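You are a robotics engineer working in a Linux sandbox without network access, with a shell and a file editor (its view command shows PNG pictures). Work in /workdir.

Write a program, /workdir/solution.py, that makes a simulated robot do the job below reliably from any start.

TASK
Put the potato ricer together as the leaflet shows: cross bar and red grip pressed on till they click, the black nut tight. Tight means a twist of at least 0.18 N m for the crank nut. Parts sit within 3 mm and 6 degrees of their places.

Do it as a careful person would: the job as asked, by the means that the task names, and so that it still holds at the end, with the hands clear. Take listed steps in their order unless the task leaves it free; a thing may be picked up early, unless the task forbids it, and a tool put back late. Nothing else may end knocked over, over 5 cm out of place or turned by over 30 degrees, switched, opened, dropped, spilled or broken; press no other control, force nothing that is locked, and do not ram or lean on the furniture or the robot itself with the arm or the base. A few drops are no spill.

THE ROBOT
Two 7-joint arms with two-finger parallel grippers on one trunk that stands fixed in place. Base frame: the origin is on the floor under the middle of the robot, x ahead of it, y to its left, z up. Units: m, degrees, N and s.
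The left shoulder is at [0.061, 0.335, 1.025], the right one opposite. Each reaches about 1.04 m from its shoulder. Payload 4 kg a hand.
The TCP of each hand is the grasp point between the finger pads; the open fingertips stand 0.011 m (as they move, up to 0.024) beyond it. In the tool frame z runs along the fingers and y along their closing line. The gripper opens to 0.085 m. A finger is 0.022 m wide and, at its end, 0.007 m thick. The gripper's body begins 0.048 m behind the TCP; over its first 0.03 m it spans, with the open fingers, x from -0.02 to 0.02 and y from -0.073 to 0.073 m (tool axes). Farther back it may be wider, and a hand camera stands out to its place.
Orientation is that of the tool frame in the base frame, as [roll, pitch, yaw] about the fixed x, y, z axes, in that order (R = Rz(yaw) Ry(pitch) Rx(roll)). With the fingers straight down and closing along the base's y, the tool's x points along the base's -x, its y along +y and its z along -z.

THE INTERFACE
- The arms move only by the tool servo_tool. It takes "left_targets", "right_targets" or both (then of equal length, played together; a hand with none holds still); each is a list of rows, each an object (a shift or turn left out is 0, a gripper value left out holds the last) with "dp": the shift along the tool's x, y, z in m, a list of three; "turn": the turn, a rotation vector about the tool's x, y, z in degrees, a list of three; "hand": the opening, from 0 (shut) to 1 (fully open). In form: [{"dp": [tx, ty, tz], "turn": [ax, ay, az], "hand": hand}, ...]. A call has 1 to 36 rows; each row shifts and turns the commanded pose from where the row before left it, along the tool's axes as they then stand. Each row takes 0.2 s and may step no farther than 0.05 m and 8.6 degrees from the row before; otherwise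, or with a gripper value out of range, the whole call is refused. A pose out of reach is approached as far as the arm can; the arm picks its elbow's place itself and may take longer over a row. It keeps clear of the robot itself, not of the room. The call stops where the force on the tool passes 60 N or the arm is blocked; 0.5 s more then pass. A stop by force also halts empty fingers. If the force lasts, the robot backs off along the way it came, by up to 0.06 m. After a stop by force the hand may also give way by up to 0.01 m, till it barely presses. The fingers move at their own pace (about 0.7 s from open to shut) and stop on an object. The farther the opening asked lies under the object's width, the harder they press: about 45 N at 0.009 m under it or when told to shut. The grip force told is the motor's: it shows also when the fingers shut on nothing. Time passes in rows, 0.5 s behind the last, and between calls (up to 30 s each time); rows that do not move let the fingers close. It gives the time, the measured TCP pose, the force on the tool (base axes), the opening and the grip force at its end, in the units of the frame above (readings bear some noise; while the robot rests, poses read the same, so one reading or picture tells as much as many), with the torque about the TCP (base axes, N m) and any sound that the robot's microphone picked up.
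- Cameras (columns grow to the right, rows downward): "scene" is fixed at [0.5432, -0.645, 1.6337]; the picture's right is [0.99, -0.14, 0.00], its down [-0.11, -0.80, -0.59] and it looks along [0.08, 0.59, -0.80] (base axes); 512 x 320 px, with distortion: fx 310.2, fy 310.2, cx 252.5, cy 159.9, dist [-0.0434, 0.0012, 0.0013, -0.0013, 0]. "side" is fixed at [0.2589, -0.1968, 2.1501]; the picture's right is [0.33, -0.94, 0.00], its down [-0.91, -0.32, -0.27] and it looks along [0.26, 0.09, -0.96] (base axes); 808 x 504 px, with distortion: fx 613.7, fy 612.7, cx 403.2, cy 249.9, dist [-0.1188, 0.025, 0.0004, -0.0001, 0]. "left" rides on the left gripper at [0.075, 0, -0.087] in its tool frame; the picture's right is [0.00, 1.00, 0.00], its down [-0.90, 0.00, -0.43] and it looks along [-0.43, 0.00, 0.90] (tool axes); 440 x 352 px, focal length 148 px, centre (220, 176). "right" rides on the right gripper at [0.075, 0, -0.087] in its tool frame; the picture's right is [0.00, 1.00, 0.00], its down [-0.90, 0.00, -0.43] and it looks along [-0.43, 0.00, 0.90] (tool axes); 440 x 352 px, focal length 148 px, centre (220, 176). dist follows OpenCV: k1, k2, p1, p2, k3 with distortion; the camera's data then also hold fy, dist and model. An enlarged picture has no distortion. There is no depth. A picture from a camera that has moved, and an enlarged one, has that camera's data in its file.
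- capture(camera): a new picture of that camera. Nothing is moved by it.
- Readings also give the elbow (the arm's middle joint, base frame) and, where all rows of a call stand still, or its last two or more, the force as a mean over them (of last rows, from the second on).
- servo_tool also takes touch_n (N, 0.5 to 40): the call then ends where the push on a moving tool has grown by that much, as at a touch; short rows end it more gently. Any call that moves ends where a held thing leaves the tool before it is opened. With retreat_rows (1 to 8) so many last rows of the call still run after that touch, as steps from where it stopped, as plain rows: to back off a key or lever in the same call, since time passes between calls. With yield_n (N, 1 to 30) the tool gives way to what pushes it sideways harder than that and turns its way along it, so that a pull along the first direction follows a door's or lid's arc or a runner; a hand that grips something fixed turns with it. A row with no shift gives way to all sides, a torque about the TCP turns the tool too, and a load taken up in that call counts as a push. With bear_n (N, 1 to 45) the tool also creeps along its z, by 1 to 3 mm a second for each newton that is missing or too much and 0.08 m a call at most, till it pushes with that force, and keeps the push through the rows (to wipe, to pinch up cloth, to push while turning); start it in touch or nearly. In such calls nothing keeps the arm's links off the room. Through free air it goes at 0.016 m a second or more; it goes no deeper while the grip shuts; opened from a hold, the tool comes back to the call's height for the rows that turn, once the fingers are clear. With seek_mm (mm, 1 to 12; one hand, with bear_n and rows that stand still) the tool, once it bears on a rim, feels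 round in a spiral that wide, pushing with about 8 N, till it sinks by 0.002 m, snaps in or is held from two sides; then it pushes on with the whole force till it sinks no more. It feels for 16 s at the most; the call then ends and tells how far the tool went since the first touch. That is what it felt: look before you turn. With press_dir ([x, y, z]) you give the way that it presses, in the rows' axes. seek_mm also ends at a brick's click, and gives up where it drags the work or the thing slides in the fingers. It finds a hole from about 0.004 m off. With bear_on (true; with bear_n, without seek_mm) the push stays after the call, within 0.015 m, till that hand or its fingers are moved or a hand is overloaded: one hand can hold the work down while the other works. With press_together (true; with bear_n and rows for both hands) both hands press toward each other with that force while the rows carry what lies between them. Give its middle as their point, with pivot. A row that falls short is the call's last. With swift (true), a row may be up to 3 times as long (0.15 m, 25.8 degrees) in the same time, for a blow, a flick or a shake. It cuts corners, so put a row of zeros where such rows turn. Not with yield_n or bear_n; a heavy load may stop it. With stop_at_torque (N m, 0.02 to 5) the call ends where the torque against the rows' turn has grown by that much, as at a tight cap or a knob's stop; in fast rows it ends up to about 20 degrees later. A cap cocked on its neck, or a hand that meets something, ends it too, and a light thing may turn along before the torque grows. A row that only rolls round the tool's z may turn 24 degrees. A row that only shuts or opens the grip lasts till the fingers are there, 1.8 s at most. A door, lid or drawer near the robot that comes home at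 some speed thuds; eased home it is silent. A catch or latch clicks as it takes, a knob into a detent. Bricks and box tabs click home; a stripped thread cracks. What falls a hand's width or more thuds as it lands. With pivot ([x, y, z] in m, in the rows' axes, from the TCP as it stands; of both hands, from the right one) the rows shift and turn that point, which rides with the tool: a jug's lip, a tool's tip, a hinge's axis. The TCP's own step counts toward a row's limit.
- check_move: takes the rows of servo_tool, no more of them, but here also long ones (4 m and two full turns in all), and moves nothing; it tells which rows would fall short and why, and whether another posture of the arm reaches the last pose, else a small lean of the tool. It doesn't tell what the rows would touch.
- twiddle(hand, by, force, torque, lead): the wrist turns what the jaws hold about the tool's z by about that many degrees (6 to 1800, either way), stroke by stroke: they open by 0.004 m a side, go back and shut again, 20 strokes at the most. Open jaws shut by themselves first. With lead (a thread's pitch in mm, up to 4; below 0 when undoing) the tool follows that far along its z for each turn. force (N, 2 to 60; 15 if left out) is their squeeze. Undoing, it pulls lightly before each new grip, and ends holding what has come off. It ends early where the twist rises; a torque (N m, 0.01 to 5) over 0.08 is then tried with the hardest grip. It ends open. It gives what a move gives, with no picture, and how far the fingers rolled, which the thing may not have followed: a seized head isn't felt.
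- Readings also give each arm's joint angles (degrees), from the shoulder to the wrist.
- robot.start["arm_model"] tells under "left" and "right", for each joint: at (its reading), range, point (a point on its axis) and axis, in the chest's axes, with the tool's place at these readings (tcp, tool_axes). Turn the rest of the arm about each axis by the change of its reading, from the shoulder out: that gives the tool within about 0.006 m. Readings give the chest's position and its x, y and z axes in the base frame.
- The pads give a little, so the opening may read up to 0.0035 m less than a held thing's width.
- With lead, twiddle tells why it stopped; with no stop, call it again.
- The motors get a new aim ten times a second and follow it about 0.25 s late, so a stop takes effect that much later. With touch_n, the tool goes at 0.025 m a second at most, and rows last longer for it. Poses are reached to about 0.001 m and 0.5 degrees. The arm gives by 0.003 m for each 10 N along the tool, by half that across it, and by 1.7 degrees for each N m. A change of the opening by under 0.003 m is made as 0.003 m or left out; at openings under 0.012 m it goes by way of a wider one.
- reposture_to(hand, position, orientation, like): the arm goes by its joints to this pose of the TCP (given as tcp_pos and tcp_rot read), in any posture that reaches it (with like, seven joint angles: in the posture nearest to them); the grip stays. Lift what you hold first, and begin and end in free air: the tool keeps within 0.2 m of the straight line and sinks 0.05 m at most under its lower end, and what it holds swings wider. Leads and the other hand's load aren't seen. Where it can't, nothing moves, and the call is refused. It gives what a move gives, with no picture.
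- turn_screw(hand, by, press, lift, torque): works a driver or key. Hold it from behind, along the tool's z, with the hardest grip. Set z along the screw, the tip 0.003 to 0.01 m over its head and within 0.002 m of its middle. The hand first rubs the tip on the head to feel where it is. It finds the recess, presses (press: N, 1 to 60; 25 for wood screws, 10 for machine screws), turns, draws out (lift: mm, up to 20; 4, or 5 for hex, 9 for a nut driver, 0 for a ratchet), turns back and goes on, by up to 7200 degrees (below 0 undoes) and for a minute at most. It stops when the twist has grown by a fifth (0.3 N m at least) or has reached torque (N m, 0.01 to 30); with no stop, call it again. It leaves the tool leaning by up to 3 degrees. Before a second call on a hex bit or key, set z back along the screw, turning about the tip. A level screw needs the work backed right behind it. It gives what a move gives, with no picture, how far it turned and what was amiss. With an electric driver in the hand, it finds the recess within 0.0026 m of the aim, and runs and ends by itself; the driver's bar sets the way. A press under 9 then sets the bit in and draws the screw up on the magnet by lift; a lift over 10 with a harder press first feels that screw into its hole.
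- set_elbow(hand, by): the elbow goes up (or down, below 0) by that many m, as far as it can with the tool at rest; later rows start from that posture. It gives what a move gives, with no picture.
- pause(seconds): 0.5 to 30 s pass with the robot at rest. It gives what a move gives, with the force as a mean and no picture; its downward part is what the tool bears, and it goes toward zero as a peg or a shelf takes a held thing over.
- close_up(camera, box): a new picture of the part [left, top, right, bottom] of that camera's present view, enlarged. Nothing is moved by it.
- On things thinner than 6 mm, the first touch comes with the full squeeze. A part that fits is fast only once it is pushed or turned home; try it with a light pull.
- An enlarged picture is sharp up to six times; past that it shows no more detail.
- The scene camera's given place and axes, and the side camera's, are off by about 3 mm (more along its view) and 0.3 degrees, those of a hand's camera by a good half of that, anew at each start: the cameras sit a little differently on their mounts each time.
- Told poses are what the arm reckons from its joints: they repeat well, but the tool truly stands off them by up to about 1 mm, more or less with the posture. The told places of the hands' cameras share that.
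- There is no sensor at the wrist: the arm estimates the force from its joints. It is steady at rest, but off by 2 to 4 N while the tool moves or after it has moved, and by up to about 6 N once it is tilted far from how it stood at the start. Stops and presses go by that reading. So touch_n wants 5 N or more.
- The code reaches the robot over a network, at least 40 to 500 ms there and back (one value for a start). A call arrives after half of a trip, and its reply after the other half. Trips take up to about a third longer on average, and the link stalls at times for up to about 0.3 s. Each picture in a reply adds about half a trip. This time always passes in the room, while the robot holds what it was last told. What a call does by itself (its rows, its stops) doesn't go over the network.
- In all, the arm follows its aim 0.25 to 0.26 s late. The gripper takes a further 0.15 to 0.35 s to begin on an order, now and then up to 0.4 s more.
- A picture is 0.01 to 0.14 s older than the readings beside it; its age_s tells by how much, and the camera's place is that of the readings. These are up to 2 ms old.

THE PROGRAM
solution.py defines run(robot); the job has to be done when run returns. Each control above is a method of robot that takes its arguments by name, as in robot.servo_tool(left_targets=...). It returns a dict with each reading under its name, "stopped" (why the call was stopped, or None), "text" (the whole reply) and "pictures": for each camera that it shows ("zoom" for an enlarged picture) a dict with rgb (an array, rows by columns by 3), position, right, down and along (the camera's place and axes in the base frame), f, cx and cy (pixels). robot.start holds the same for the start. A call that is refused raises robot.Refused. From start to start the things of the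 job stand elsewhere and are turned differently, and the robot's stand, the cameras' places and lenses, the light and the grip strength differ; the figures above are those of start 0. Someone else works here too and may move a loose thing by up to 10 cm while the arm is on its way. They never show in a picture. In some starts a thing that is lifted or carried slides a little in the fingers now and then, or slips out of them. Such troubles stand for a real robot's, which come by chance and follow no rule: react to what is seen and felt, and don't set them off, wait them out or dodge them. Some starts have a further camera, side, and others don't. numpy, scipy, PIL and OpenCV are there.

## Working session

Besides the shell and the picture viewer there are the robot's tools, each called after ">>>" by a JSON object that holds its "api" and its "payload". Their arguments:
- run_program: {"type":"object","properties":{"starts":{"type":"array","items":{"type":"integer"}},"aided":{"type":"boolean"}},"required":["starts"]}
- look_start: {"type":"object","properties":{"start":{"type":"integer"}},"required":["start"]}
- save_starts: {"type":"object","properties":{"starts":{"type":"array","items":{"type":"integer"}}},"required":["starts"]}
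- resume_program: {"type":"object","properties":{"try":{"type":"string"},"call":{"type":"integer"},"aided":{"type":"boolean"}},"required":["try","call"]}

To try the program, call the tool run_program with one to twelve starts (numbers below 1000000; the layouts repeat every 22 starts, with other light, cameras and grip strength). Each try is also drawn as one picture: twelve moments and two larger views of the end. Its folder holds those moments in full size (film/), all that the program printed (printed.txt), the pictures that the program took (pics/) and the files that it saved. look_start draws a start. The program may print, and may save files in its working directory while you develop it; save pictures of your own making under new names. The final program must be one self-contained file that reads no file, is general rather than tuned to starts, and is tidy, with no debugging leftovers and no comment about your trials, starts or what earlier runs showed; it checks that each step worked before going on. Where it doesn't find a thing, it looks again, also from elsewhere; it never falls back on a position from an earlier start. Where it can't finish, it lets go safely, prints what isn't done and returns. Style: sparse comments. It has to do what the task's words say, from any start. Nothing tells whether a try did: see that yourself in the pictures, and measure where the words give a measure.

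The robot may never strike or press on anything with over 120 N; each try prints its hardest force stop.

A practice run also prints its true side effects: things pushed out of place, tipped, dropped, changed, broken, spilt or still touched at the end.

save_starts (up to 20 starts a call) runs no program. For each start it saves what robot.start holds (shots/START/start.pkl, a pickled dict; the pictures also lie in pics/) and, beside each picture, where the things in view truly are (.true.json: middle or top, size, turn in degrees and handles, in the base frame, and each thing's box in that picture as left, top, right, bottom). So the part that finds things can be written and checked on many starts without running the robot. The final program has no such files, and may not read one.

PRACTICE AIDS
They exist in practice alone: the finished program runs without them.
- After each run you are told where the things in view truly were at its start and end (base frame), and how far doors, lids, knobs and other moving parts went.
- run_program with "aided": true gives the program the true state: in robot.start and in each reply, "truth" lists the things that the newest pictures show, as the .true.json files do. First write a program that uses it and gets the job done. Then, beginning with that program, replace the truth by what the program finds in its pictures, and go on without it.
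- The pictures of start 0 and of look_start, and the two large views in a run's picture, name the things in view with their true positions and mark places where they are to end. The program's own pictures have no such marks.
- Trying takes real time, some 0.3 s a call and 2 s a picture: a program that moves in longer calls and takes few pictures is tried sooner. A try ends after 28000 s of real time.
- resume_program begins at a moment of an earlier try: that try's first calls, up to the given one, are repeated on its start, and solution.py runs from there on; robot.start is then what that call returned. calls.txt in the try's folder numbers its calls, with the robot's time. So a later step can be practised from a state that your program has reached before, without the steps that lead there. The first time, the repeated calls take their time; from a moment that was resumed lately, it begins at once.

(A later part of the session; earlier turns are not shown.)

```bash
cd /workdir; cat dev/src/40_hand.py dev/src/50_plan.py
```

```text
# ---------------------------------------------------------------- the hands

class Trouble(Exception):
    """A step didn't work; it may be tried anew after a fresh look."""


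REACH = 0.728
WRIST = 0.3095
FULL_GAP = 0.085


class Hand:
    def __init__(self, rig, name):
        self.rig, self.name, self.side = rig, name, 1 if name == 'left' else -1
        start = rig.robot.start
        self.shoulder = np.array(start['chest position']) + np.array([0.061, 0.335 * self.side, 0]) @ np.array(start['chest axes'])
        self.read(start)
        self.lens = View(start['pictures'][name])
        self.lens_axes = self.lens.axes @ self.tool[:3, :3]
        self.mount = apply(inverse(self.tool), self.lens.eye)
        self.aim = np.r_[self.tool[:3, 3], tool_angles(self.tool[:3, :3], -90 * self.side)]
        self.held = None
        self.home = pose((0.55, 0.35 * self.side, 1.08), tool_axes(0, 22))

    def read(self, reply):
        if self.name + '_tcp_pos' in reply:
            self.tool = pose(reply[self.name + '_tcp_pos'], Rotation.from_euler('xyz', reply[self.name + '_tcp_rot'], degrees=True).as_matrix())
            self.force = np.array(reply[self.name + '_wrist_force'], float)
            self.gap = reply[self.name + '_finger_gap']

    def strain(self, poses):
        """A cost for tool poses that grows toward the limits of the arm and is infinite beyond them."""
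        arm = poses[..., :3, 3] - WRIST * poses[..., :3, 2] - self.shoulder
        length = norm(arm)
        swing = np.abs(wrap(np.degrees(np.arctan2(poses[..., 1, 0], poses[..., 0, 0]) - np.arctan2(arm[..., 1], arm[..., 0]))))
        cost = (np.maximum(length - 0.67, 0) / 0.035) ** 2 + (swing / 130) ** 2
        return np.where((length < REACH) & (length > 0.33) & (swing < 150), cost, np.inf)

    def pulled_in(self, T):
        arm = T[:3, 3] - WRIST * T[:3, 2] - self.shoulder
        excess = norm(arm[:2]) - np.sqrt(max((REACH - 0.003) ** 2 - arm[2] ** 2, 0.01))
        return shifted(T, -max(excess, 0) * unit(bearing(arm)))

    def coordinates(self, T):
        return np.r_[T[:3, 3], tool_angles(T[:3, :3], bearing(T[:3, 3] - WRIST * T[:3, 2] - self.shoulder))]

    def course(self, poses, step=0.04, turn=8.0, count=1):
        """The coordinates along straight legs from the present aim through the poses."""
        points = [self.aim]
        for T in poses:
            a, b = points[-1], self.coordinates(T)
            n = int(np.ceil(max(norm(b[:3] - a[:3]) / step, norm(b[3:] - a[3:]) / turn, count)))
            points += list(np.linspace(a, b, n + 1)[1:])
        return points

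    @staticmethod
    def rows(course):
        rows = []
        for a, b in zip(course, course[1:]):
            back = tool_axes(*a[3:]).T
            rows.append({'dp': (back @ (b[:3] - a[:3])).tolist(),
                         'turn': Rotation.from_matrix(back @ tool_axes(*b[3:])).as_rotvec(degrees=True).tolist()})
        return rows

    def can(self, poses):
        rows = self.rows(self.course(poses, 0.3, 45))[:36]
        try:
            return 'fall short' not in self.rig.robot.check_move(**{self.name + '_targets': rows})['text']
        except self.rig.robot.Refused:
            return True

    def sync(self):
        self.aim = np.r_[self.tool[:3, 3], tool_angles(self.tool[:3, :3], self.aim[3])]

    def play(self, rows, **options):
        """Runs rows and tells why they stopped. Only a stop that the options ask for is no trouble."""
        stopped = None
        for k in range(0, len(rows), 36):
            stopped = self.rig.servo({self.name + '_targets': rows[k:k + 36], **options})
            if stopped:
                break
        if stopped or 'bear_n' in options:
            self.sync()
        if stopped and 'left the tool' in stopped:
            name, self.held = self.held[0] if self.held else 'part', None
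            raise Trouble(f'the {name} slipped out of the {self.name} hand')
        if stopped and not set(options) - {'swift'}:
            raise Trouble(f'the {self.name} hand met something on its way')
        return stopped

    def follow(self, poses, gap=None, step=0.04, turn=8.0, rest=0, **options):
        course = self.course(poses, step, turn)
        rows = self.rows(course) + [{} for _ in range(rest)]
        if gap is not None:
            rows[0]['hand'] = float(np.clip(gap / FULL_GAP, 0, 1))
        self.aim = course[-1]
        return self.play(rows, **options)

    def miss(self, T):
        turn = Rotation.from_matrix(T[:3, :3] @ self.tool[:3, :3].T).magnitude()
        return norm(T[:3, 3] - self.tool[:3, 3]), np.degrees(turn)

    def move(self, *poses, gap=None, within=0.002):
        """Moves through free air and corrects until the measured pose is the last one."""
        self.follow(poses, gap, step=0.03 if self.held else 0.045)
        for _ in range(3):
            distance, angle = self.miss(poses[-1])
            if distance < within and angle < 0.3 + 200 * within:
                return
            if distance > 0.03:
                break
            self.sync()
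            self.follow(poses[-1:])
        if self.miss(poses[-1])[0] > max(within, 0.004):
            self.sync()
            raise Trouble(f'the {self.name} hand fell short of its pose')

    def aimed(self):
        return pose(self.aim[:3], tool_axes(*self.aim[3:]))

    def feel(self, shift, force=7):
        """Moves on slowly and tells whether it touched something."""
        return bool(self.follow([shifted(self.aimed(), shift)], step=0.004, touch_n=force))

    def bear(self, force, rows=4, **options):
        return self.play([{} for _ in range(rows)], bear_n=force, press_dir=(-self.tool[2, :3]).tolist(), **options)

    def ease(self, free):
        """Rises until the push on the tool is back at its reading in free air."""
        for _ in range(3):
            push = self.force[2] - free[2]
            if push < 5:
                break
            self.follow([shifted(self.aimed(), UP * push * 0.00022)])
        self.sync()

    def jaws(self, gap):
        self.play([{'hand': float(np.clip(gap / FULL_GAP, 0, 1))}])

    def picture(self, box):
        reply = self.rig.robot.close_up(camera=self.name, box=[float(v) for v in box])
        self.rig.read(reply)
        blockers = [(hand_model(round(self.gap * 1000), 11), self.tool)]
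        if self.held:
            blockers.append((MODELS[self.held[0]], self.tool @ self.held[1]))
        return View(reply['pictures']['zoom'], apply(self.tool, self.mount), blockers)

    def look(self, point, radius):
        """An enlarged picture of the surroundings of a point."""
        local = self.lens_axes @ (apply(inverse(self.tool), point) - self.mount)
        size, depth = self.lens.size, max(local[2], 0.02)
        half = np.clip(self.lens.f * radius * norm(local) / depth ** 2, size[1] / 12, size[1] / 2) * size / size[1]
        centre = np.clip(self.lens.centre + self.lens.f * local[:2] / depth, half, size - half)
        return self.picture([*(centre - half), *(centre + half)])

    def calibrate(self):
        """Finds where the camera sits from the edges of the open fingers."""
        view = self.look(apply(self.tool, (0, 0, -0.005)), 0.043)
        view.blockers = []
        fit = Fit([view], pad_model(self.gap), self.tool, [(axis, 0.007) for axis in self.tool[:3, :3].T], stiffness=0.005)
        if fit.score > 0.35:
            self.mount = self.mount - apply(inverse(self.tool), fit.T[:3, 3])
        return fit.score > 0.35


class Rig:
    def __init__(self, robot):
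        self.robot, self.clicks = robot, 0
        self.hands = [Hand(self, 'left'), Hand(self, 'right')]

    def other(self, hand):
        return self.hands[hand is self.hands[0]]

    def read(self, reply):
        for hand in self.hands:
            hand.read(reply)
        heard = ' '.join(line for line in reply['text'].splitlines() if line.startswith('heard'))
        self.clicks += 'snap' in heard or 'click' in heard

    def servo(self, arguments):
        try:
            reply = self.robot.servo_tool(**arguments)
        except self.robot.Refused as refusal:
            for hand in self.hands:
                hand.sync()
            raise Trouble(f'a move was refused: {refusal}')
        self.read(reply)
        return reply['stopped']

    def move_both(self, poses):
        count = max(len(hand.course([T])) for hand, T in zip(self.hands, poses))
        courses = [hand.course([T], count=count) for hand, T in zip(self.hands, poses)]
        for k in range(0, count, 36):
            stopped = self.servo({hand.name + '_targets': hand.rows(course[k:k + 37]) for hand, course in zip(self.hands, courses)})
            for hand, course in zip(self.hands, courses):
                hand.aim = course[min(k + 36, count)]
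                if stopped:
                    hand.sync()
            if stopped:
                raise Trouble('the hands were stopped on their way')


# ---------------------------------------------------------------- planning

# width: across the grasp; floor: height of the fingertips on the part; seat: height of its base when on;
# entry: height of its base where it first meets the assembly; period: of its yaw, 0 if round.
Part = namedtuple('Part', 'width floor seat entry period')
PARTS = {
    'disc': Part(0.014, 0.0050, 0.770, 0.780, 0),
    'paddle': Part(0.010, 0.0460, 0.773, 0.793, 180),
    'spring': Part(0.017, 0.0210, 0.801, 0.882, 0),
    'bar': Part(0.022, 0.0040, 0.834, 0.871, 180),
    'crank': Part(0.022, 0.0022, 0.859, 0.882, 360),
    'nut': Part(0.029, 0.0030, 0.877, 0.882, 0),
    'grip': Part(0.028, 0.0160, 0.865, 0.887, 0),
}
TIGHT_NUT = 0.871
CRANK_RADIUS = 0.072
TILTS = (0, 10, 20, 30, 40, -10, -20, -30, -40)
HEADINGS = np.arange(-180, 180, 15)
ROOM = 0.012
SPREAD = 0.016

Grasp = namedtuple('Grasp', 'tool width exact')
Move = namedtuple('Move', 'cost hand grasp goal approach slide')


def pinch(point, floor, heading, tilt, width, roll=0, corner=0.006):
    """The tool pose whose pads reach down to floor along the plumb line through point."""
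    R, tip = tool_axes(heading, tilt, roll), finger_reach(width)
    contact = R @ [-corner * np.clip(tilt / (25 if corner < 0.008 else 5), -1, 1), 0, tip - 0.011 + corner]
    depth = np.abs(R[2]) @ [0.011, (width + SPREAD) / 2 + 0.006, tip]
    return pose(at(point - contact, floor + depth), R)


def holds(name, T):
    """Where a part can be taken: (point, floor, heading, width, extra cost); None marks a grasp fit for assembly."""
    part, base, yaw = PARTS[name], T[:3, 3], yaw_of(T)
    if lean_of(T) > 20:
        along, corners = bearing(T[:3, 2]), apply(T, MODELS[name].corners)
        found = [(apply(T, (0, 0, 0.025)), TABLE + 0.002, along + a, part.width, 0) for a in (0, 180)]
        for a in range(15, 166, 15):
            across = corners @ unit(along + a + 90)
            point = (corners[across.argmin()] + corners[across.argmax()]) / 2
            found += [(point, TABLE + 0.002, along + a + b, np.ptp(across), 2) for b in (0, 180)]
        return found
    floor = base[2] + part.floor
    found = [(base, floor, heading, part.width, None) for heading in ((yaw, yaw + 180) if name in ('bar', 'crank') else HEADINGS)]
    if name == 'crank':
        found += [(apply(T, (CRANK_RADIUS, 0, 0)), base[2] + 0.009, heading, 0.008, 1.5) for heading in HEADINGS]
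    if name == 'bar':
        found += [(apply(T, (x, 0, 0)), floor, yaw + a, part.width, abs(x) / 0.04)
                  for x in (-0.075, -0.05, -0.025, 0.025, 0.05, 0.075) for a in (0, 180)]
        found += [(base, base[2] + 0.016, heading, part.width, 1.5) for heading in HEADINGS]
    return found


def grasps(name, T, awkward=False):
    """Grasps with a cost for each. The awkward ones lean sideways too; they only serve to fetch a part."""
    tilts = range(-45, 66, 5) if awkward else TILTS + ((45, 52) if lean_of(T) > 20 else ())
    return [(Grasp(pinch(point, floor, heading, tilt, width, roll), width, extra is None and not roll),
             (tilt / 30) ** 2 + 0.3 * (tilt < 0) + (extra or 0) + 0.3 * abs(roll))
            for point, floor, heading, width, extra in holds(name, T) for tilt in tilts for roll in ((0, -10, 10) if awkward else (0,))]


def crowding(room):
    return np.inf if room < 0.003 else 4 * (1 - min(room / ROOM, 1)) ** 2


def cheapest(*moves):
    return min(filter(None, moves), key=lambda move: move.cost, default=None)


class Obstacles:
    def __init__(self, things, keep=None):
        self.points = np.vstack([apply(T, model.skin) for model, T in things] + [[(0, 0, 0)]])
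        if keep:
            self.points = self.points[keep(self.points)]
        self.known = {}

    def tree(self):
        return cKDTree(self.points)

    def room(self, tool, gap):
        """The least distance between the gripper and anything; the pads may come nearer to the table."""
        key = np.round(np.r_[tool[:3].ravel(), gap] * 1000).astype(int).tobytes()
            boxes = hand_boxes(gap)
            lowest = tool[2, 3] + np.minimum(*(boxes * tool[2, :3]).transpose(1, 0, 2)).sum(1) - TABLE
            local = (self.points - tool[:3, 3]) @ tool[:3, :3]
            local = local[(np.abs(local[:, 0] - 0.022) < 0.105) & (np.abs(local[:, 1]) < 0.1) & (local[:, 2] < 0.05)]
            outside = np.maximum(np.maximum(boxes[:, None, 0] - local, local - boxes[:, None, 1]), 0)
            self.known[key] = min(np.sqrt((outside ** 2).sum(-1).min(initial=0.025 ** 2)), lowest[:4].min() + 0.010, lowest[4:].min())

    def part_room(self, name, T):
        skin = MODELS[name].skin
        return min(self.tree.query(apply(T, skin[::1 + len(skin) // 700]), distance_upper_bound=0.03)[0].min(), 0.03)

    def room_along(self, tool, gap, shift):
        steps = np.linspace(0, 1, 2 + int(norm(shift) / 0.02))
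        return min(self.room(shifted(tool, s * shift), gap) for s in steps)


def way_out(name, T, obstacles):
    """The level shifts after which a part can be lifted straight up, shortest first."""
    def clear_above(shift):
        return all(obstacles.part_room(name, shifted(T, shift + UP * z)) > min(0.008, z / 3) for z in np.arange(0.004, 0.12, 0.008))

    if clear_above(np.zeros(3)):
        return [np.zeros(3)]
    found, now = [], min(obstacles.part_room(name, T) - 0.001, 0.004)
    for angle in yaw_of(T) + np.arange(0, 360, 30):
        for length in np.arange(0.01, 0.22, 0.01):
            if obstacles.part_room(name, shifted(T, length * unit(angle) + 0.002 * UP)) < now:
                break
            if clear_above((length - 0.01) * unit(angle)):
                found.append(length * unit(angle))
                break
    return sorted(found, key=norm) or [np.zeros(3)]


class Planner:
    """Chooses hand, grasp and goal for one part, with the other things as they stand."""

    def __init__(self, hands, name, things, seats, barred):
        self.hands, self.name, self.seats, self.barred = hands, name, seats, barred
        self.around = Obstacles(things)
        axis = seats[0][0][:2, 3]
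        self.at_seat = Obstacles(things, lambda p: norm(p[:, :2] - axis) > 0.0135)

    def taking(self, hand, T, grasp, slides):
        """The cost of getting at a grasp and away with the part, the way in and the way out."""
        tool, gap, best = grasp.tool, grasp.width + SPREAD, (np.inf, None, None)
        if self.around.room(tool, gap) < 0.003:
            return best
        height = apply(T, MODELS[self.name].corners)[:, 2].max() + finger_reach(gap) + 0.02 - tool[2, 3]
        for slide in slides[:4]:
            out = min(self.around.room_along(tool, grasp.width, slide), self.around.room_along(shifted(tool, slide), grasp.width, 0.1 * UP))
            out = crowding(out) + 10 * norm(slide) + hand.strain(shifted(tool, slide + 0.03 * UP))
            for approach in (UP * height, tool[:3, 2] * height / tool[2, 2]):
                cost = out + crowding(self.around.room_along(tool, gap, approach)) + hand.strain(shifted(tool, approach))
                if cost < best[0] - 0.5:
                    best = (cost, approach, slide)
        return best

    def best(self, T, goals, seating=False, awkward=False):
        """The cheapest move of the part from T to one of the goals, which are (pose, cost)."""
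        options = [g for g in grasps(self.name, T, awkward) if g[0].exact or not seating]
        if not options or not goals:
            return None
        tools = np.array([g.tool for g, _ in options])
        ends = np.array([G for G, _ in goals])[None] @ (inverse(T) @ tools)[:, None]
        lift = PARTS[self.name].entry + 0.012 - goals[0][0][2, 3] if seating else 0.03
        raised = ends.copy()
        raised[..., 2, 3] += lift
        costs = np.array([c for _, c in options])[:, None] + np.array([c for _, c in goals])
        costs = np.where((ends[..., 2, 2] < (-0.4 if awkward else -0.6)) & (np.abs(ends[..., 2, 1] - tools[:, None, 2, 1]) < 0.1), costs + 3 * (1 + ends[..., 2, 2]) ** 2, np.inf)
        costs = np.array([costs + 2 * h.strain(tools)[:, None] + (2 if seating else 1) * h.strain(raised) for h in self.hands])
        there, slides = self.at_seat if seating else self.around, way_out(self.name, T, self.around)
        best = Move(np.inf, *[None] * 5)
        for h, g in zip(*np.unravel_index(np.argsort(costs.min(2), axis=None), costs.shape[:2])):
            hand, grasp = self.hands[h], options[g][0]
            if not costs[h, g].min() < best.cost:
                break
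            if any(hand is other and np.abs(grasp.tool - tool).max() < 0.1 for other, tool in self.barred):
                continue
            extra, approach, slide = self.taking(hand, T, grasp, slides)
            for k in np.argsort(costs[h, g]):
                cost = costs[h, g, k] + max(extra - 2 * hand.strain(grasp.tool), 0)
                if not cost < best.cost:
                    break
                cost += crowding(there.room_along(ends[g, k], grasp.width + 0.012, lift * UP))
                if cost < best.cost:
                    best = Move(cost, hand, grasp, goals[k][0], approach, slide)
        return best if best.hand else None

    def spots(self, table_room, near):
        """A few free places on the table that are handy for either arm or for both."""
        need = MODELS[self.name].radius + 0.025
        places = np.array([(x, y, TABLE + 0.01) for x in np.arange(0.50, 0.78, 0.02) for y in np.arange(-0.56, 0.57, 0.02)])
        flat = cKDTree(self.around.points[self.around.points[:, 2] < 0.95, :2])
        room = np.minimum(flat.query(places[:, :2])[0], table_room(places) - 0.01) - need
        found = []
        for wish in (near, (0.62, 0.33), (0.62, -0.33), (0.55, 0.1), (0.55, -0.1)):
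            costs = norm(places[:, :2] - wish[:2]) + 2 * np.maximum(0.03 - room, 0) + 9 * (room < -0.01)
            if costs.min() < 9 and all(norm(places[costs.argmin()] - p) > 0.05 for p in found):
                found.append(places[costs.argmin()])
        return [at(p, 0) for p in found]

    def plan(self, T, table_room):
        """The next move: onto the assembly if that is easy, else to a handier pose on the table."""
        direct = self.best(T, self.seats, seating=True) if lean_of(T) < 20 else None
        if direct and direct.cost < 7:
            return direct, True
        spots, standing, stages = self.spots(table_room, T[:3, 3]), resting(self.name, STANDING), []
        for spot in spots:
            onward = None
            for yaw in HEADINGS:
                G = upright(spot, yaw) @ standing
                if onward is None or PARTS[self.name].period and yaw % 30 == 0:
                    onward = self.best(G, self.seats, seating=True) or False
                if onward and (yaw % 30 == 0 or not PARTS[self.name].period):
                    stages.append((G, 5 + onward.cost + norm((spot - T[:3, 3])[:2])))
        staged = self.best(T, stages)
        if lean_of(T) > 20 and (staged is None or staged.cost > 14):
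            lying, turns = resting(self.name, spin(UP, -yaw_of(T)) @ T[:3, :3]), []
            for spot, yaw in itertools.product(spots, range(0, 360, 45)):
                G = upright(spot, yaw) @ lying
                onward = self.best(G, stages)
                if onward:
                    turns.append((G, 5 + onward.cost + norm((spot - T[:3, 3])[:2])))
            staged, stages = cheapest(staged, self.best(T, turns)), turns
        if staged is None or staged.cost > 20:
            staged = cheapest(staged, self.best(T, stages, awkward=True))
        if direct and (staged is None or direct.cost < staged.cost):
            return direct, True
        if staged is None:
            raise Trouble(f'no hand can get at the {self.name}')
        return staged, False
```

```bash
cd /workdir; cat dev/src/60_job.py
```

```text
# ---------------------------------------------------------------- the job

NAMES = {'disc': 'sieve disc', 'paddle': 'paddle', 'spring': 'spring', 'bar': 'cross bar', 'crank': 'crank arm',
         'nut': 'nut', 'grip': 'red grip'}
LOOKOUTS = ((0.72, 0.36), (0.55, 0.10), (0.58, 0.56), (0.74, 0.14))
FEET = (30, 150, 270)
TWIST = 0.26


class Job:
    def __init__(self, robot):
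        self.rig = Rig(robot)
        self.hands = self.rig.hands
        self.places, self.fitted, self.leaflet, self.table_room = {}, [], None, None
        self.barred, self.mistaken = [], []

    # ------------------------------------------------------------ looking

    def things(self, *without):
        held = [hand.held[0] for hand in self.hands if hand.held]
        found = [(MODELS[name], T) for name, T in self.places.items() if name not in (*without, *held)]
        return found + ([self.leaflet] if self.leaflet else [])

    def beside(self, hand):
        other = self.rig.other(hand)
        return [(hand_model(5 * round(other.gap * 200)), other.tool)]

    def wide_views(self, hand):
        width, height = hand.lens.size
        return [hand.picture([x * width, 0.057 * height, (x + 0.568) * width, 0.625 * height]) for x in (0.216, 0.216 * (1 + hand.side))]

    def begin(self):
        for hand in self.hands:
            if not hand.can([hand.home]):
                hand.aim[3] += 360 * hand.side
            if hand.gap < 0.084:
                hand.jaws(FULL_GAP)
        waiting = self.hands
        for forward in (0.15, 0.08, 0.2):
            self.rig.move_both([shifted(hand.home, (forward, 0, 0)) for hand in self.hands])
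            waiting = [hand for hand in waiting if not hand.calibrate()]
            if not waiting:
                break
        self.rig.move_both([hand.home for hand in self.hands])

    def park(self, hand):
        if hand.miss(hand.home)[0] > 0.01 or hand.miss(hand.home)[1] > 5:
            self.travel(hand, hand.home)

    def survey(self, wanted=None):
        """Finds the bowl and the loose parts, from more and more places until the wanted ones have shown."""
        views = []
        for hand in self.hands:
            self.park(hand)
        for hand in self.hands:
            views += self.wide_views(hand)
        for lookout, hand in itertools.chain(itertools.product(LOOKOUTS, self.hands), [(None, None)]):
            found = self.interpret(views)
            missing = [name for name in ('bowl', *(wanted or ())) if name not in found]
            if not missing:
                return
            if hand is None:
                raise Trouble(f'the {NAMES.get(missing[0], missing[0])} is nowhere to be seen')
            self.travel(hand, pose((lookout[0], lookout[1] * hand.side, 1.08), tool_axes(0, 22)))
            views += self.wide_views(hand)
            self.park(hand)

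    def interpret(self, views):
        survey = Survey(views)
        bowl = survey.bowl()
        if bowl is None:
            return []
        known = self.places.get('bowl')
        if known is None or norm(bowl[:3, 3] - known[:3, 3]) > 0.005 or abs(wrap(yaw_of(bowl) - yaw_of(known))) > 3:
            self.bowl_is_at(bowl)
        found = ['bowl', *self.fitted]
        for name in found:
            survey.strike(MODELS[name], self.places[name])
        self.leaflet, self.table_room = survey.leaflet() or self.leaflet, survey.inside
        if self.leaflet:
            survey.strike(*self.leaflet)
        for name in RESTS:
            if name not in found and all(not hand.held or hand.held[0] != name for hand in self.hands):
                quality, T = survey.part(name, [p for n, p in self.mistaken if n == name])
                self.places.pop(name, None)
                if quality > 0.3:
                    self.places[name] = T
                    survey.strike(MODELS[name], T)
                    found.append(name)
        return found

    def bowl_is_at(self, T):
        for name in self.fitted:
            self.places[name] = T @ inverse(self.places['bowl']) @ self.places[name]
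        self.places['bowl'] = T

    def vantage(self, hand, tool, model, T, others):
        """A pose level with tool from which the camera sees a thing well and nearly from above."""
        obstacles, middle = self.obstacles(hand), apply(T, model.middle)
        blockers = [(hand_model(round(hand.gap * 1000), 11), np.eye(4))] + ([(MODELS[hand.held[0]], hand.held[1])] if hand.held else [])
        ahead, over, options = unit(yaw_of(tool)), at(middle - apply(tool, hand.mount), 0), []
        shifts = [over + x * ahead + y * np.cross(UP, ahead) for x in (-0.05, -0.025, 0, 0.025, 0.05) for y in (0, -0.035, 0.035)]
        for shift in shifts + [0 * over, 0.5 * over]:
            there = shifted(tool, shift)
            eye = apply(there, hand.mount)
            points = apply(T, model.outline(T, eye, 0.02 if model.radius > 0.04 else 0.008)[0])
            local = (points - eye) @ (hand.lens_axes @ there[:3, :3].T).T
            hidden = np.abs(local[:, :2]).max(1) > 1.1 * local[:, 2]
            for other, place in [(m, there @ G) for m, G in blockers] + others:
                hidden |= other.hides(place, points, eye)
            slant = norm((eye - middle)[:2]) / (eye - middle)[2]
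            options.append((6 * hidden.mean() + 3 * slant ** 2 + 3 * norm(shift) + 0.3 * float(hand.strain(there)), there))
        for cost, there in sorted(options, key=lambda o: o[0]):
            if cost < np.inf and self.room(hand, obstacles, there) > 0.008:
                return there
        return tool

    def inspect(self, hand, name, focus):
        """The pose of a loose part from close by."""
        model, T, others = MODELS[name], self.places[name], self.things(name)
        middle = apply(T, model.middle)
        views = [hand.look(middle, model.radius + 0.012)]
        guesses = [T] + [turned(T, middle, UP, 180)] * (name == 'crank' or lean_of(T) > 20)
        turns = bool(PARTS[name].period) or lean_of(T) > 20
        fit = max((Fit(views, model, G, level(0.012), [(UP, 15)] * turns, others) for G in guesses), key=lambda f: f.score)
        if fit.score > 0.2 and model.radius > 0.04:
            views.append(hand.look(apply(fit.T @ inverse(T), focus), 0.03))
            fit = Fit(views, model, fit.T, level(0.002), [(UP, 2)] * turns, others)
        if fit.score < 0.22:
            raise Trouble(f'the {NAMES[name]} is not where it was')
        return fit.T

    def track_bowl(self, hand):
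        """Looks at the bowl and tells how far it has moved."""
        T = self.places['bowl']
        view = hand.look(apply(T, (0, 0, 0.1)), 0.11)
        others = [(MODELS[name], self.places[name]) for name in self.fitted] + self.beside(hand)
        fit = Fit([view], MODELS['bowl'], T, level(0.012), [(UP, 5)], others, pivot=T[:3, 3])
        found = fit.T
        if fit.score < 0.3:
            found = Survey([hand.picture([0, 0, *hand.lens.size])]).bowl()
            if found is None:
                raise Trouble('the bowl is not where it was')
        self.bowl_is_at(found)
        return norm(found[:3, 3] - T[:3, 3]), view

    def target(self, name):
        """The model and the name of what a part goes onto."""
        under = {'disc': 'bowl', 'paddle': 'disc', 'grip': 'crank'}.get(name, 'paddle')
        return {'bowl': RIM_MODEL, 'paddle': SHAFT_MODEL}.get(under, MODELS[under]), under

    def sight(self, hand, name, tool):
        """Takes the hand to where it sees the place of a part, and measures that place."""
        model, under = self.target(name)
        for _ in range(3):
            others = [(MODELS[n], self.places[n]) for n in self.fitted if n != under]
            before = self.places['bowl']
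            seen = PIN_MODEL if name == 'grip' else model
            self.travel(hand, self.vantage(hand, tool, seen, self.places[under], others))
            moved, view = self.track_bowl(hand)
            if moved < 0.015:
                break
            tool = shifted(tool, self.places['bowl'][:3, 3] - before[:3, 3])
        others = [(MODELS[n], self.places[n]) for n in self.fitted if n != under]
        if name == 'crank':
            self.places[under] = Fit([view], MODELS[under], self.places[under], level(0.002), [(UP, 90)], others).T
        if name == 'grip':
            self.places[under] = self.crank_from(view)
        if under != 'bowl':
            T = self.places[under]
            focus = {'grip': (CRANK_RADIUS, 0, 0.02), 'paddle': (0, 0, 0.015)}.get(name, (0, 0, 0.1))
            views = [hand.look(apply(T, focus), 0.02)] + [view] * (under != 'paddle')
            fit = Fit(views, model, T, level(0.003), [(UP, 3)] * (under != 'disc'), others)
            if fit.score < 0.15:
                raise Trouble(f'the {NAMES[under]} is not in its place')
            self.places[under] = fit.T

    def crank_from(self, view):
        T = self.places['crank']
        others = [(MODELS['nut'], self.places['nut'])] * ('nut' in self.fitted)
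        fits = [Fit([view], MODELS['crank'], turned(T, T[:3, 3], UP, a), level(0.002), [(UP, 16)], others, T[:3, 3], 0) for a in range(0, 360, 30)]
        return max(fits, key=lambda f: f.score * min(1, f.seen / 0.5)).T

    def held_pose(self, hand, G):
        """Where the held part shows in the tool frame, searched from G."""
        model, T = MODELS[hand.held[0]], hand.tool @ G
        pads = apply(hand.tool, (0, 0, 0.015))
        view = hand.look((apply(T, model.middle) + pads) / 2, min(model.radius + 0.008, 0.06))
        view.blockers.pop()
        x, y, z = hand.tool[:3, :3].T
        fit = Fit([view], model, T, [(x, 0.005), (y, 0.0008), (z, 0.006)], [(y, 10)], pivot=pads, stiffness=0.05)
        return inverse(hand.tool) @ fit.T, fit.score

    # ------------------------------------------------------------ moving

    def obstacles(self, hand):
        return Obstacles(self.things() + self.beside(hand))

    def room(self, hand, obstacles, tool, gap=0.0):
        room = obstacles.room(tool, max(gap, hand.gap))
        if hand.held:
            name, T = hand.held[0], tool @ hand.held[1]
            room = min(room, obstacles.part_room(name, T), apply(T, MODELS[name].corners)[:, 2].min() - TABLE)
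        return room

    def travel(self, hand, goal, gap=None, within=0.002):
        """Goes to a pose by the lowest route that is clear, and above all loose parts if it is long."""
        obstacles, here = self.obstacles(hand), hand.aimed()
        ends = [self.room(hand, obstacles, T, gap or 0) for T in (here, goal)]
        tops = [apply(T, MODELS[n].corners)[:, 2].max() for n, T in self.places.items()
                if n not in ('bowl', *self.fitted) and not (hand.held and hand.held[0] == n)]
        hang = (here[2, 3] - apply(here @ hand.held[1], MODELS[hand.held[0]].corners)[:, 2].min()) if hand.held else 0
        far = norm((goal - here)[:2, 3]) > 0.13
        lowest = max(tops + [TABLE]) + max(hang, 0.028) + 0.012 if far else 0
        routes = [[goal]] if min(here[2, 3], goal[2, 3]) >= lowest else []
        for height in np.arange(max(lowest, min(here[2, 3], goal[2, 3])), 1.2, 0.025):
            up, over = (hand.pulled_in(shifted(T, UP * max(height - T[2, 3], 0))) for T in (here, goal))
            half = (hand.coordinates(up) + hand.coordinates(over)) / 2
            routes.append([up, hand.pulled_in(pose(half[:3], tool_axes(*half[3:]))), over, goal])
        best = (-np.inf, None)
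        for route in routes:
            spare = np.inf
            for point in hand.course(route, 0.015, 8)[1:]:
                T = pose(point[:3], tool_axes(*point[3:]))
                need = min(0.02, *(room - 0.002 + 0.15 * norm((T - end)[:2, 3]) for room, end in zip(ends, (here, goal))))
                spare = min(spare, self.room(hand, obstacles, T, gap or 0) - need, 0.734 - norm(T[:3, 3] - WRIST * T[:3, 2] - hand.shoulder))
                if spare < best[0]:
                    break
            if spare > best[0]:
                best = (spare, route)
            if spare >= 0:
                break
        if best[0] < -0.012:
            raise Trouble(f'the {hand.name} hand has no free way')
        hand.move(*best[1], gap=gap, within=within)

    def let_go(self, hand, name, T):
        """Opens the fingers and lifts them clear of the part that now stands at T."""
        hand.held, self.places[name] = None, T
        hand.jaws(hand.gap + 0.013)
        self.withdraw(hand, name)

    def withdraw(self, hand, name):
        tops = [apply(self.places[n], MODELS[n].corners)[:, 2].max() for n in (self.fitted if name in self.fitted else [name])]
        here, obstacles = hand.aimed(), self.obstacles(hand)
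        height = max(max(tops) + 0.04 - here[2, 3], 0.01)
        ways = [UP * height, here[:3, 2] * height / here[2, 2]]
        way = max(ways, key=lambda w: min(obstacles.room_along(shifted(here, w / 3), hand.gap, w * 2 / 3), 0.004)
                  - float(hand.strain(shifted(here, w)) == np.inf))
        hand.move(shifted(here, way), within=0.005)

    # ------------------------------------------------------------ the steps

    def seat(self, name, yaw):
        """The pose of a part on the assembly, with a yaw as near to the given one as it may have."""
        under = self.places[self.target(name)[1]]
        if name in ('bar', 'crank'):
            yaw += wrap(yaw_of(self.places['bowl' if name == 'bar' else 'paddle']) - yaw, 180)
        return upright(at(apply(under, (CRANK_RADIUS * (name == 'grip'), 0, 0)), PARTS[name].seat), yaw)

    def seats(self, name):
        if name == 'paddle':
            handy = bearing(self.places['bowl'][:3, 3] - self.hands[0].shoulder)
            return [(self.seat(name, handy + a), (wrap(a, 180) / 40) ** 2) for a in HEADINGS]
        if name in ('bar', 'crank'):
            first = yaw_of(self.seat(name, 0))
            return [(self.seat(name, first + a), 0) for a in (0, 180)]
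        return [(self.seat(name, a), 0) for a in HEADINGS]

    def planner(self, name):
        return Planner(self.hands, name, self.things(name), self.seats(name), self.barred)

    def reach_for(self, name):
        """Plans a move, and looks at the part from close by until the plan suits what it sees."""
        for _ in range(8):
            T = self.places[name]
            move, final = self.planner(name).plan(T, self.table_room)
            hand, tool, gap = move.hand, move.grasp.tool, move.grasp.width + SPREAD
            self.park(self.rig.other(hand))
            above, end = shifted(tool, move.approach), move.goal @ inverse(T) @ tool
            if not hand.can([above, tool, above, shifted(end, UP * (PARTS[name].entry + 0.01 - PARTS[name].seat if final else 0.03)), end]):
                self.barred.append((hand, tool))
                continue
            hand.gap, was = gap, hand.gap
            lookout = self.vantage(hand, above, MODELS[name], T, self.things(name))
            hand.gap = was
            self.travel(hand, lookout, gap)
            seen = self.places[name] = self.inspect(hand, name, tool[:3, 3])
            tool = seen @ inverse(T) @ tool
            if (abs(wrap(yaw_of(seen) - yaw_of(T))) < 25 and hand.strain(tool) < np.inf
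                    and Obstacles(self.things(name)).room_along(tool, gap, move.approach) > 0.002):
                return move._replace(grasp=move.grasp._replace(tool=tool)), final
        raise Trouble(f'no hand can get at the {NAMES[name]}')

    def take(self, name, move):
        hand, (tool, width, exact), T = move.hand, move.grasp, self.places[name]
        self.travel(hand, shifted(tool, move.approach), within=0.001)
        if hand.feel(-move.approach, 10) and hand.miss(tool)[0] > 0.004:
            hand.move(shifted(tool, move.approach))
            raise Trouble(f'the fingers touched something above the {NAMES[name]}')
        hand.move(tool, within=0.001)
        hand.jaws(0)
        if not min(width, PARTS[name].width) - 0.0045 < hand.gap < width + 0.004:
            hand.jaws(width + SPREAD)
            hand.move(shifted(tool, move.approach))
            raise Trouble(f'the fingers missed the {NAMES[name]}')
        G = inverse(hand.tool) @ T
        G[1, 3] = (inverse(tool) @ T)[1, 3]
        hand.held = (name, G)
        self.shown = self.held_pose(hand, G)[0]
        if norm(move.slide):
            hand.move(shifted(hand.aimed(), 0.002 * UP))
            if hand.feel(move.slide, 9):
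                raise Trouble(f'the {NAMES[name]} is caught')
        hand.move(shifted(hand.aimed(), 0.025 * UP), within=0.005)

    def follow_slide(self, hand):
        """Takes account of how the held part has slid in the fingers."""
        name, G = hand.held
        shown, score = self.held_pose(hand, self.shown)
        slide = shown @ inverse(self.shown)
        if norm(apply(slide @ G, MODELS[name].corners) - apply(G, MODELS[name].corners)).max() > 0.0015:
            hand.held, self.shown = (name, slide @ G), shown

    def set_down(self, hand, goal):
        name = hand.held[0]
        self.travel(hand, shifted(goal @ inverse(hand.held[1]), 0.02 * UP))
        self.follow_slide(hand)
        hand.move(shifted(goal @ inverse(hand.held[1]), 0.008 * UP))
        hand.feel(-0.018 * UP, 6)
        self.let_go(hand, name, goal)

    def insert(self, hand, goal):
        name, part = hand.held[0], PARTS[hand.held[0]]
        rise = part.entry - part.seat

        def height():
            return (hand.tool @ hand.held[1])[2, 3] - part.seat

        for attempt in range(3):
            lift = max(rise + 0.012, 0.858 - part.seat)
            self.sight(hand, name, shifted(goal @ inverse(hand.held[1]), lift * UP))
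            goal = self.seat(name, yaw_of(goal))
            self.follow_slide(hand)
            tool = goal @ inverse(hand.held[1])
            hand.move(shifted(tool, lift * UP), shifted(tool, (rise + 0.004) * UP), within=0.0005)
            free = hand.force
            hand.feel(-(rise + 0.009) * UP)
            for _ in range(4):
                before = height()
                if before < 0.0028:
                    break
                hand.bear(10, seek_mm=3)
                hand.ease(free)
                if height() > 0.0028:
                    hand.feel(-(height() + 0.005) * UP, 9)
                if height() > before - 0.0015:
                    break
            if height() < 0.0028:
                return shifted(goal, at((hand.tool - tool)[:3, 3], 0)), free
            hand.move(shifted(hand.aimed(), (lift - height()) * UP), within=0.004)
        raise Trouble(f'the {NAMES[name]} does not go on')

    def press_home(self, hand, name, clicks):
        """Presses on the top of the bar's hub or of the grip with the fingertips until it clicks."""
        T, gap = self.places[name], 0.015 if name == 'bar' else 0.0
        heading, tilt, _ = hand.aim[3:]
        tool = pinch(T[:3, 3], apply(T, MODELS[name].corners)[:, 2].max(), heading, np.clip(tilt, -30, 30), gap, corner=0.009)
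        for forces in ((22, 32, 40, 45), (45, 45)):
            if self.rig.clicks > clicks:
                return
            hand.move(shifted(tool, 0.033 * UP))
            hand.jaws(gap)
            hand.move(shifted(tool, 0.006 * UP), within=0.0007)
            free = hand.force
            hand.feel(-0.012 * UP)
            for force in forces:
                if self.rig.clicks == clicks:
                    hand.bear(force, 6)
            hand.ease(free)
            hand.move(shifted(tool, 0.033 * UP), within=0.004)
        if self.rig.clicks == clicks:
            raise Trouble(f'the {NAMES[name]} does not click')

    def put_on(self, name):
        for _ in range(5):
            move, final = self.reach_for(name)
            hand = move.hand
            self.take(name, move)
            if final:
                clicks = self.rig.clicks
                T, free = self.insert(hand, move.goal)
                hand.bear(18 if name in ('bar', 'grip') else 8)
                hand.ease(free)
                self.fitted.append(name)
                self.let_go(hand, name, T)
                if name in ('bar', 'grip'):
                    self.press_home(hand, name, clicks)
                return
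            self.set_down(hand, move.goal)
        raise Trouble(f'the {NAMES[name]} cannot be brought into a handy pose')

    # ------------------------------------------------------------ the nut

    def on_nut(self, heading, tilt):
        return pinch(self.places['nut'][:3, 3], TIGHT_NUT + 0.0025, heading, tilt, PARTS['nut'].width)

    def post(self, direction):
        """The pose in which shut fingers stand in the way of the crank's pin."""
        return pinch(self.places['nut'][:3, 3] + 0.066 * unit(direction), PARTS['crank'].seat + 0.0105, direction + 180, 62, 0, corner=0.009)

    def sweep(self, hand, obstacles):
        """The tilt and the range of headings in which a hand turns the nut best, with a merit."""
        best = (-np.inf, 0, 0, 0)
        facing = bearing(self.places['nut'][:3, 3] - hand.shoulder)
        for tilt in (0, 7, 14, 21, 28, 35):
            run = []
            for heading in facing + np.arange(-130, 131, 10):
                tool = self.on_nut(heading, tilt)
                fine = hand.strain(shifted(tool, 0.01 * UP)) < 3 and obstacles.room(tool, 0.045) > 0.012
                run = run + [heading] if fine else []
                if run:
                    best = max(best, (min(run[-1] - run[0], 200) - tilt, tilt, run[0], run[-1]))
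        return best

    def around_nut(self, *extra):
        axis = self.places['nut'][:2, 3]
        return Obstacles(self.things('crank') + list(extra), lambda p: (norm(p[:, :2] - axis) > 0.05) & (p[:, 2] > 0.85))

    def turning_pair(self):
        """The hand that turns the nut, and the direction in which the other one stops the crank."""
        options, around = [], Obstacles(self.things('crank'))
        for hand in self.hands:
            other = self.rig.other(hand)
            for offset in (-15, 0, 15, 30, 45, 60):
                direction = bearing(other.shoulder - self.places['nut'][:3, 3]) - offset * other.side
                tool = self.post(direction)
                if abs(wrap(direction - yaw_of(self.places['crank']))) > 30 and other.strain(tool) < 3 and around.room(tool, 0) > 0.008:
                    merit = self.sweep(hand, self.around_nut((hand_model(0), tool)))[0]
                    options.append((merit - 0.3 * abs(offset - 25), hand, direction))
        merit, hand, direction = max(options, key=lambda o: o[0], default=(-np.inf, None, None))
        if merit < -20:
            raise Trouble('the hands cannot both get at the crank')
        return hand, direction

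    def over_nut(self, hand):
        """Measures the nut and the crank with a hand's own camera."""
        _, tilt, low, high = self.sweep(hand, self.around_nut(*self.beside(hand)))
        tool = shifted(self.on_nut((low + high) / 2, tilt), 0.045 * UP)
        self.travel(hand, self.vantage(hand, hand.pulled_in(tool), MODELS['nut'], self.places['nut'], []), 0.045)
        _, view = self.track_bowl(hand)
        self.crank_is_at(self.crank_from(view))
        T = self.places['nut']
        fit = Fit([hand.look(apply(T, (0, 0, 0.015)), 0.025)], MODELS['nut'], T, level(0.003))
        if fit.score < 0.2:
            raise Trouble('the nut is not on its stud')
        self.places['nut'] = fit.T

    def crank_is_at(self, T):
        if 'grip' in self.fitted:
            self.places['grip'] = T @ inverse(self.places['crank']) @ self.places['grip']
        self.places['crank'] = T

    def down_to_nut(self, hand, heading, tilt):
        self.travel(hand, hand.pulled_in(shifted(self.on_nut(heading, tilt), 0.035 * UP)), 0.045)
        hand.move(shifted(self.on_nut(heading, tilt), 0.022 * UP), within=0.001)
        if hand.feel(-0.022 * UP, 10) and hand.miss(self.on_nut(heading, tilt))[0] > 0.004:
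            raise Trouble('the fingers touched something above the nut')

    def swing(self, hand, heading, tilt, **options):
        count = 1 + int(abs(heading - hand.aim[3]) / (23.9 if options.get('swift') else 7.9))
        poses = [self.on_nut(h, tilt) for h in np.linspace(hand.aim[3], heading, count + 1)[1:]]
        return hand.follow(poses, turn=24.5 if options.get('swift') else 8.5, **options)

    def grasp_nut(self, hand):
        hand.jaws(0)
        if not 0.024 < hand.gap < 0.033:
            hand.jaws(0.045)
            raise Trouble('the fingers missed the nut')

    def tighten(self):
        hand, direction = self.turning_pair()
        stop = self.rig.other(hand)
        self.park(stop)
        self.over_nut(hand)
        self.travel(hand, hand.pulled_in(shifted(hand.aimed(), 0.03 * UP)))
        hand, direction = self.turning_pair()
        post, back = self.post(direction), 0.05 * unit(direction) + 0.03 * UP
        _, tilt, low, high = self.sweep(hand, self.around_nut((hand_model(0), post)))
        self.down_to_nut(hand, (low + high) / 2, tilt)
        self.travel(stop, shifted(post, back), 0)
        stop.move(post, within=0.001)
        while not hand.can([self.on_nut(h, tilt) for h in np.linspace(hand.aim[3], high, 5)]) and high > hand.aim[3] + 10:
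            high -= 10
        while not hand.can([self.on_nut(h, tilt) for h in np.linspace(hand.aim[3], low, 5)]) and low < hand.aim[3] - 10:
            low += 10
        tangent, total, twist, peak = unit(direction - 80), 0, 0, 0
        while twist < TWIST and total < 3600:
            self.swing(hand, high, tilt, swift=True)
            hand.move(self.on_nut(high, tilt), within=0.001)
            free = stop.force
            self.grasp_nut(hand)
            while hand.aim[3] > low + 1 and twist < TWIST:
                step = min(hand.aim[3] - low, 70 if peak < 0.08 else np.clip((TWIST + 0.02 - twist) / 0.004, 12, 50))
                self.swing(hand, hand.aim[3] - step, tilt, rest=3)
                total, twist = total + step, (stop.force - free) @ tangent * CRANK_RADIUS
                peak = max(peak, twist)
            hand.jaws(0.042)
        stop.move(shifted(post, back))
        self.withdraw(hand, 'nut')
        self.crank_is_at(upright(self.places['crank'][:3, 3], direction + 10))
        self.places['nut'][2, 3] = TIGHT_NUT
        self.park(stop)
        if peak < 0.2:
            raise Trouble('the nut does not get tight')

    def turn_crank(self, yaws, within):
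        """Turns the crank by its tight nut to the nearest of the yaws."""
        hand = max(self.hands, key=lambda h: self.sweep(h, self.around_nut())[0] - 100 * norm((h.tool - self.places['nut'])[:3, 3]))
        self.park(self.rig.other(hand))
        for _ in range(6):
            self.over_nut(hand)
            angle = min((wrap(yaw - yaw_of(self.places['crank'])) for yaw in yaws), key=abs)
            if abs(angle) < within:
                return
            _, tilt, low, high = self.sweep(hand, self.around_nut(*self.beside(hand)))
            angle = np.clip(angle, low - high, high - low)
            self.down_to_nut(hand, (low + high - angle) / 2, tilt)
            self.grasp_nut(hand)
            self.swing(hand, hand.aim[3] + angle, tilt)
            hand.jaws(0.042)
            self.crank_is_at(turned(self.places['crank'], self.places['crank'][:3, 3], UP, angle))
            self.withdraw(hand, 'nut')
        raise Trouble('the crank does not turn to its place')

    def crank_over_foot(self):
        """Pressing on the crank's pin tips the bowl unless the pin is above a foot."""
        yaws = [yaw_of(self.places['bowl']) + foot for foot in FEET]
        self.turn_crank([yaw for yaw in yaws if abs(wrap(yaw - 180)) < 125], 12)

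    # ------------------------------------------------------------ the whole

    def make_safe(self):
        """Puts down what is held and takes the hands out of the way."""
        for hand in self.hands:
            hand.sync()
            if hand.held:
                name = hand.held[0]
                T = hand.tool @ hand.held[1]
                spot = self.planner(name).spots(self.table_room, T[:3, 3])[0]
                self.set_down(hand, resting(name, T[:3, :3]) + pose(spot) - np.eye(4))
            self.park(hand)

    def steps(self):
        steps = [(f'put on the {NAMES[name]}', name, functools.partial(self.put_on, name)) for name in PARTS]
        steps[-1:-1] = [('tighten the nut', None, self.tighten), ('turn the crank over a foot', None, self.crank_over_foot)]
        return steps + [('turn the crank away from the handle', None, lambda: self.turn_crank([yaw_of(self.places['bowl'])], 3))]

    def attempt(self, name, action):
        for attempt in range(6):
            try:
                if attempt:
                    self.make_safe()
                if attempt or 'bowl' not in self.places or name and name not in self.places:
                    self.survey([name] if name else [])
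                return action()
            except Trouble as trouble:
                print(f'Trying again: {trouble}.')
                last = trouble
        raise last

    def run(self):
        self.begin()
        steps = self.steps()
        try:
            while steps:
                self.attempt(*steps[0][1:])
                steps.pop(0)
        except Trouble as trouble:
            print(f"Gave up, since {trouble}. Not done: {', '.join(step[0] for step in steps)}.")
        self.make_safe()
        if not steps:
            print('The potato ricer is put together.')


def run(robot):
    Job(robot).run()
```

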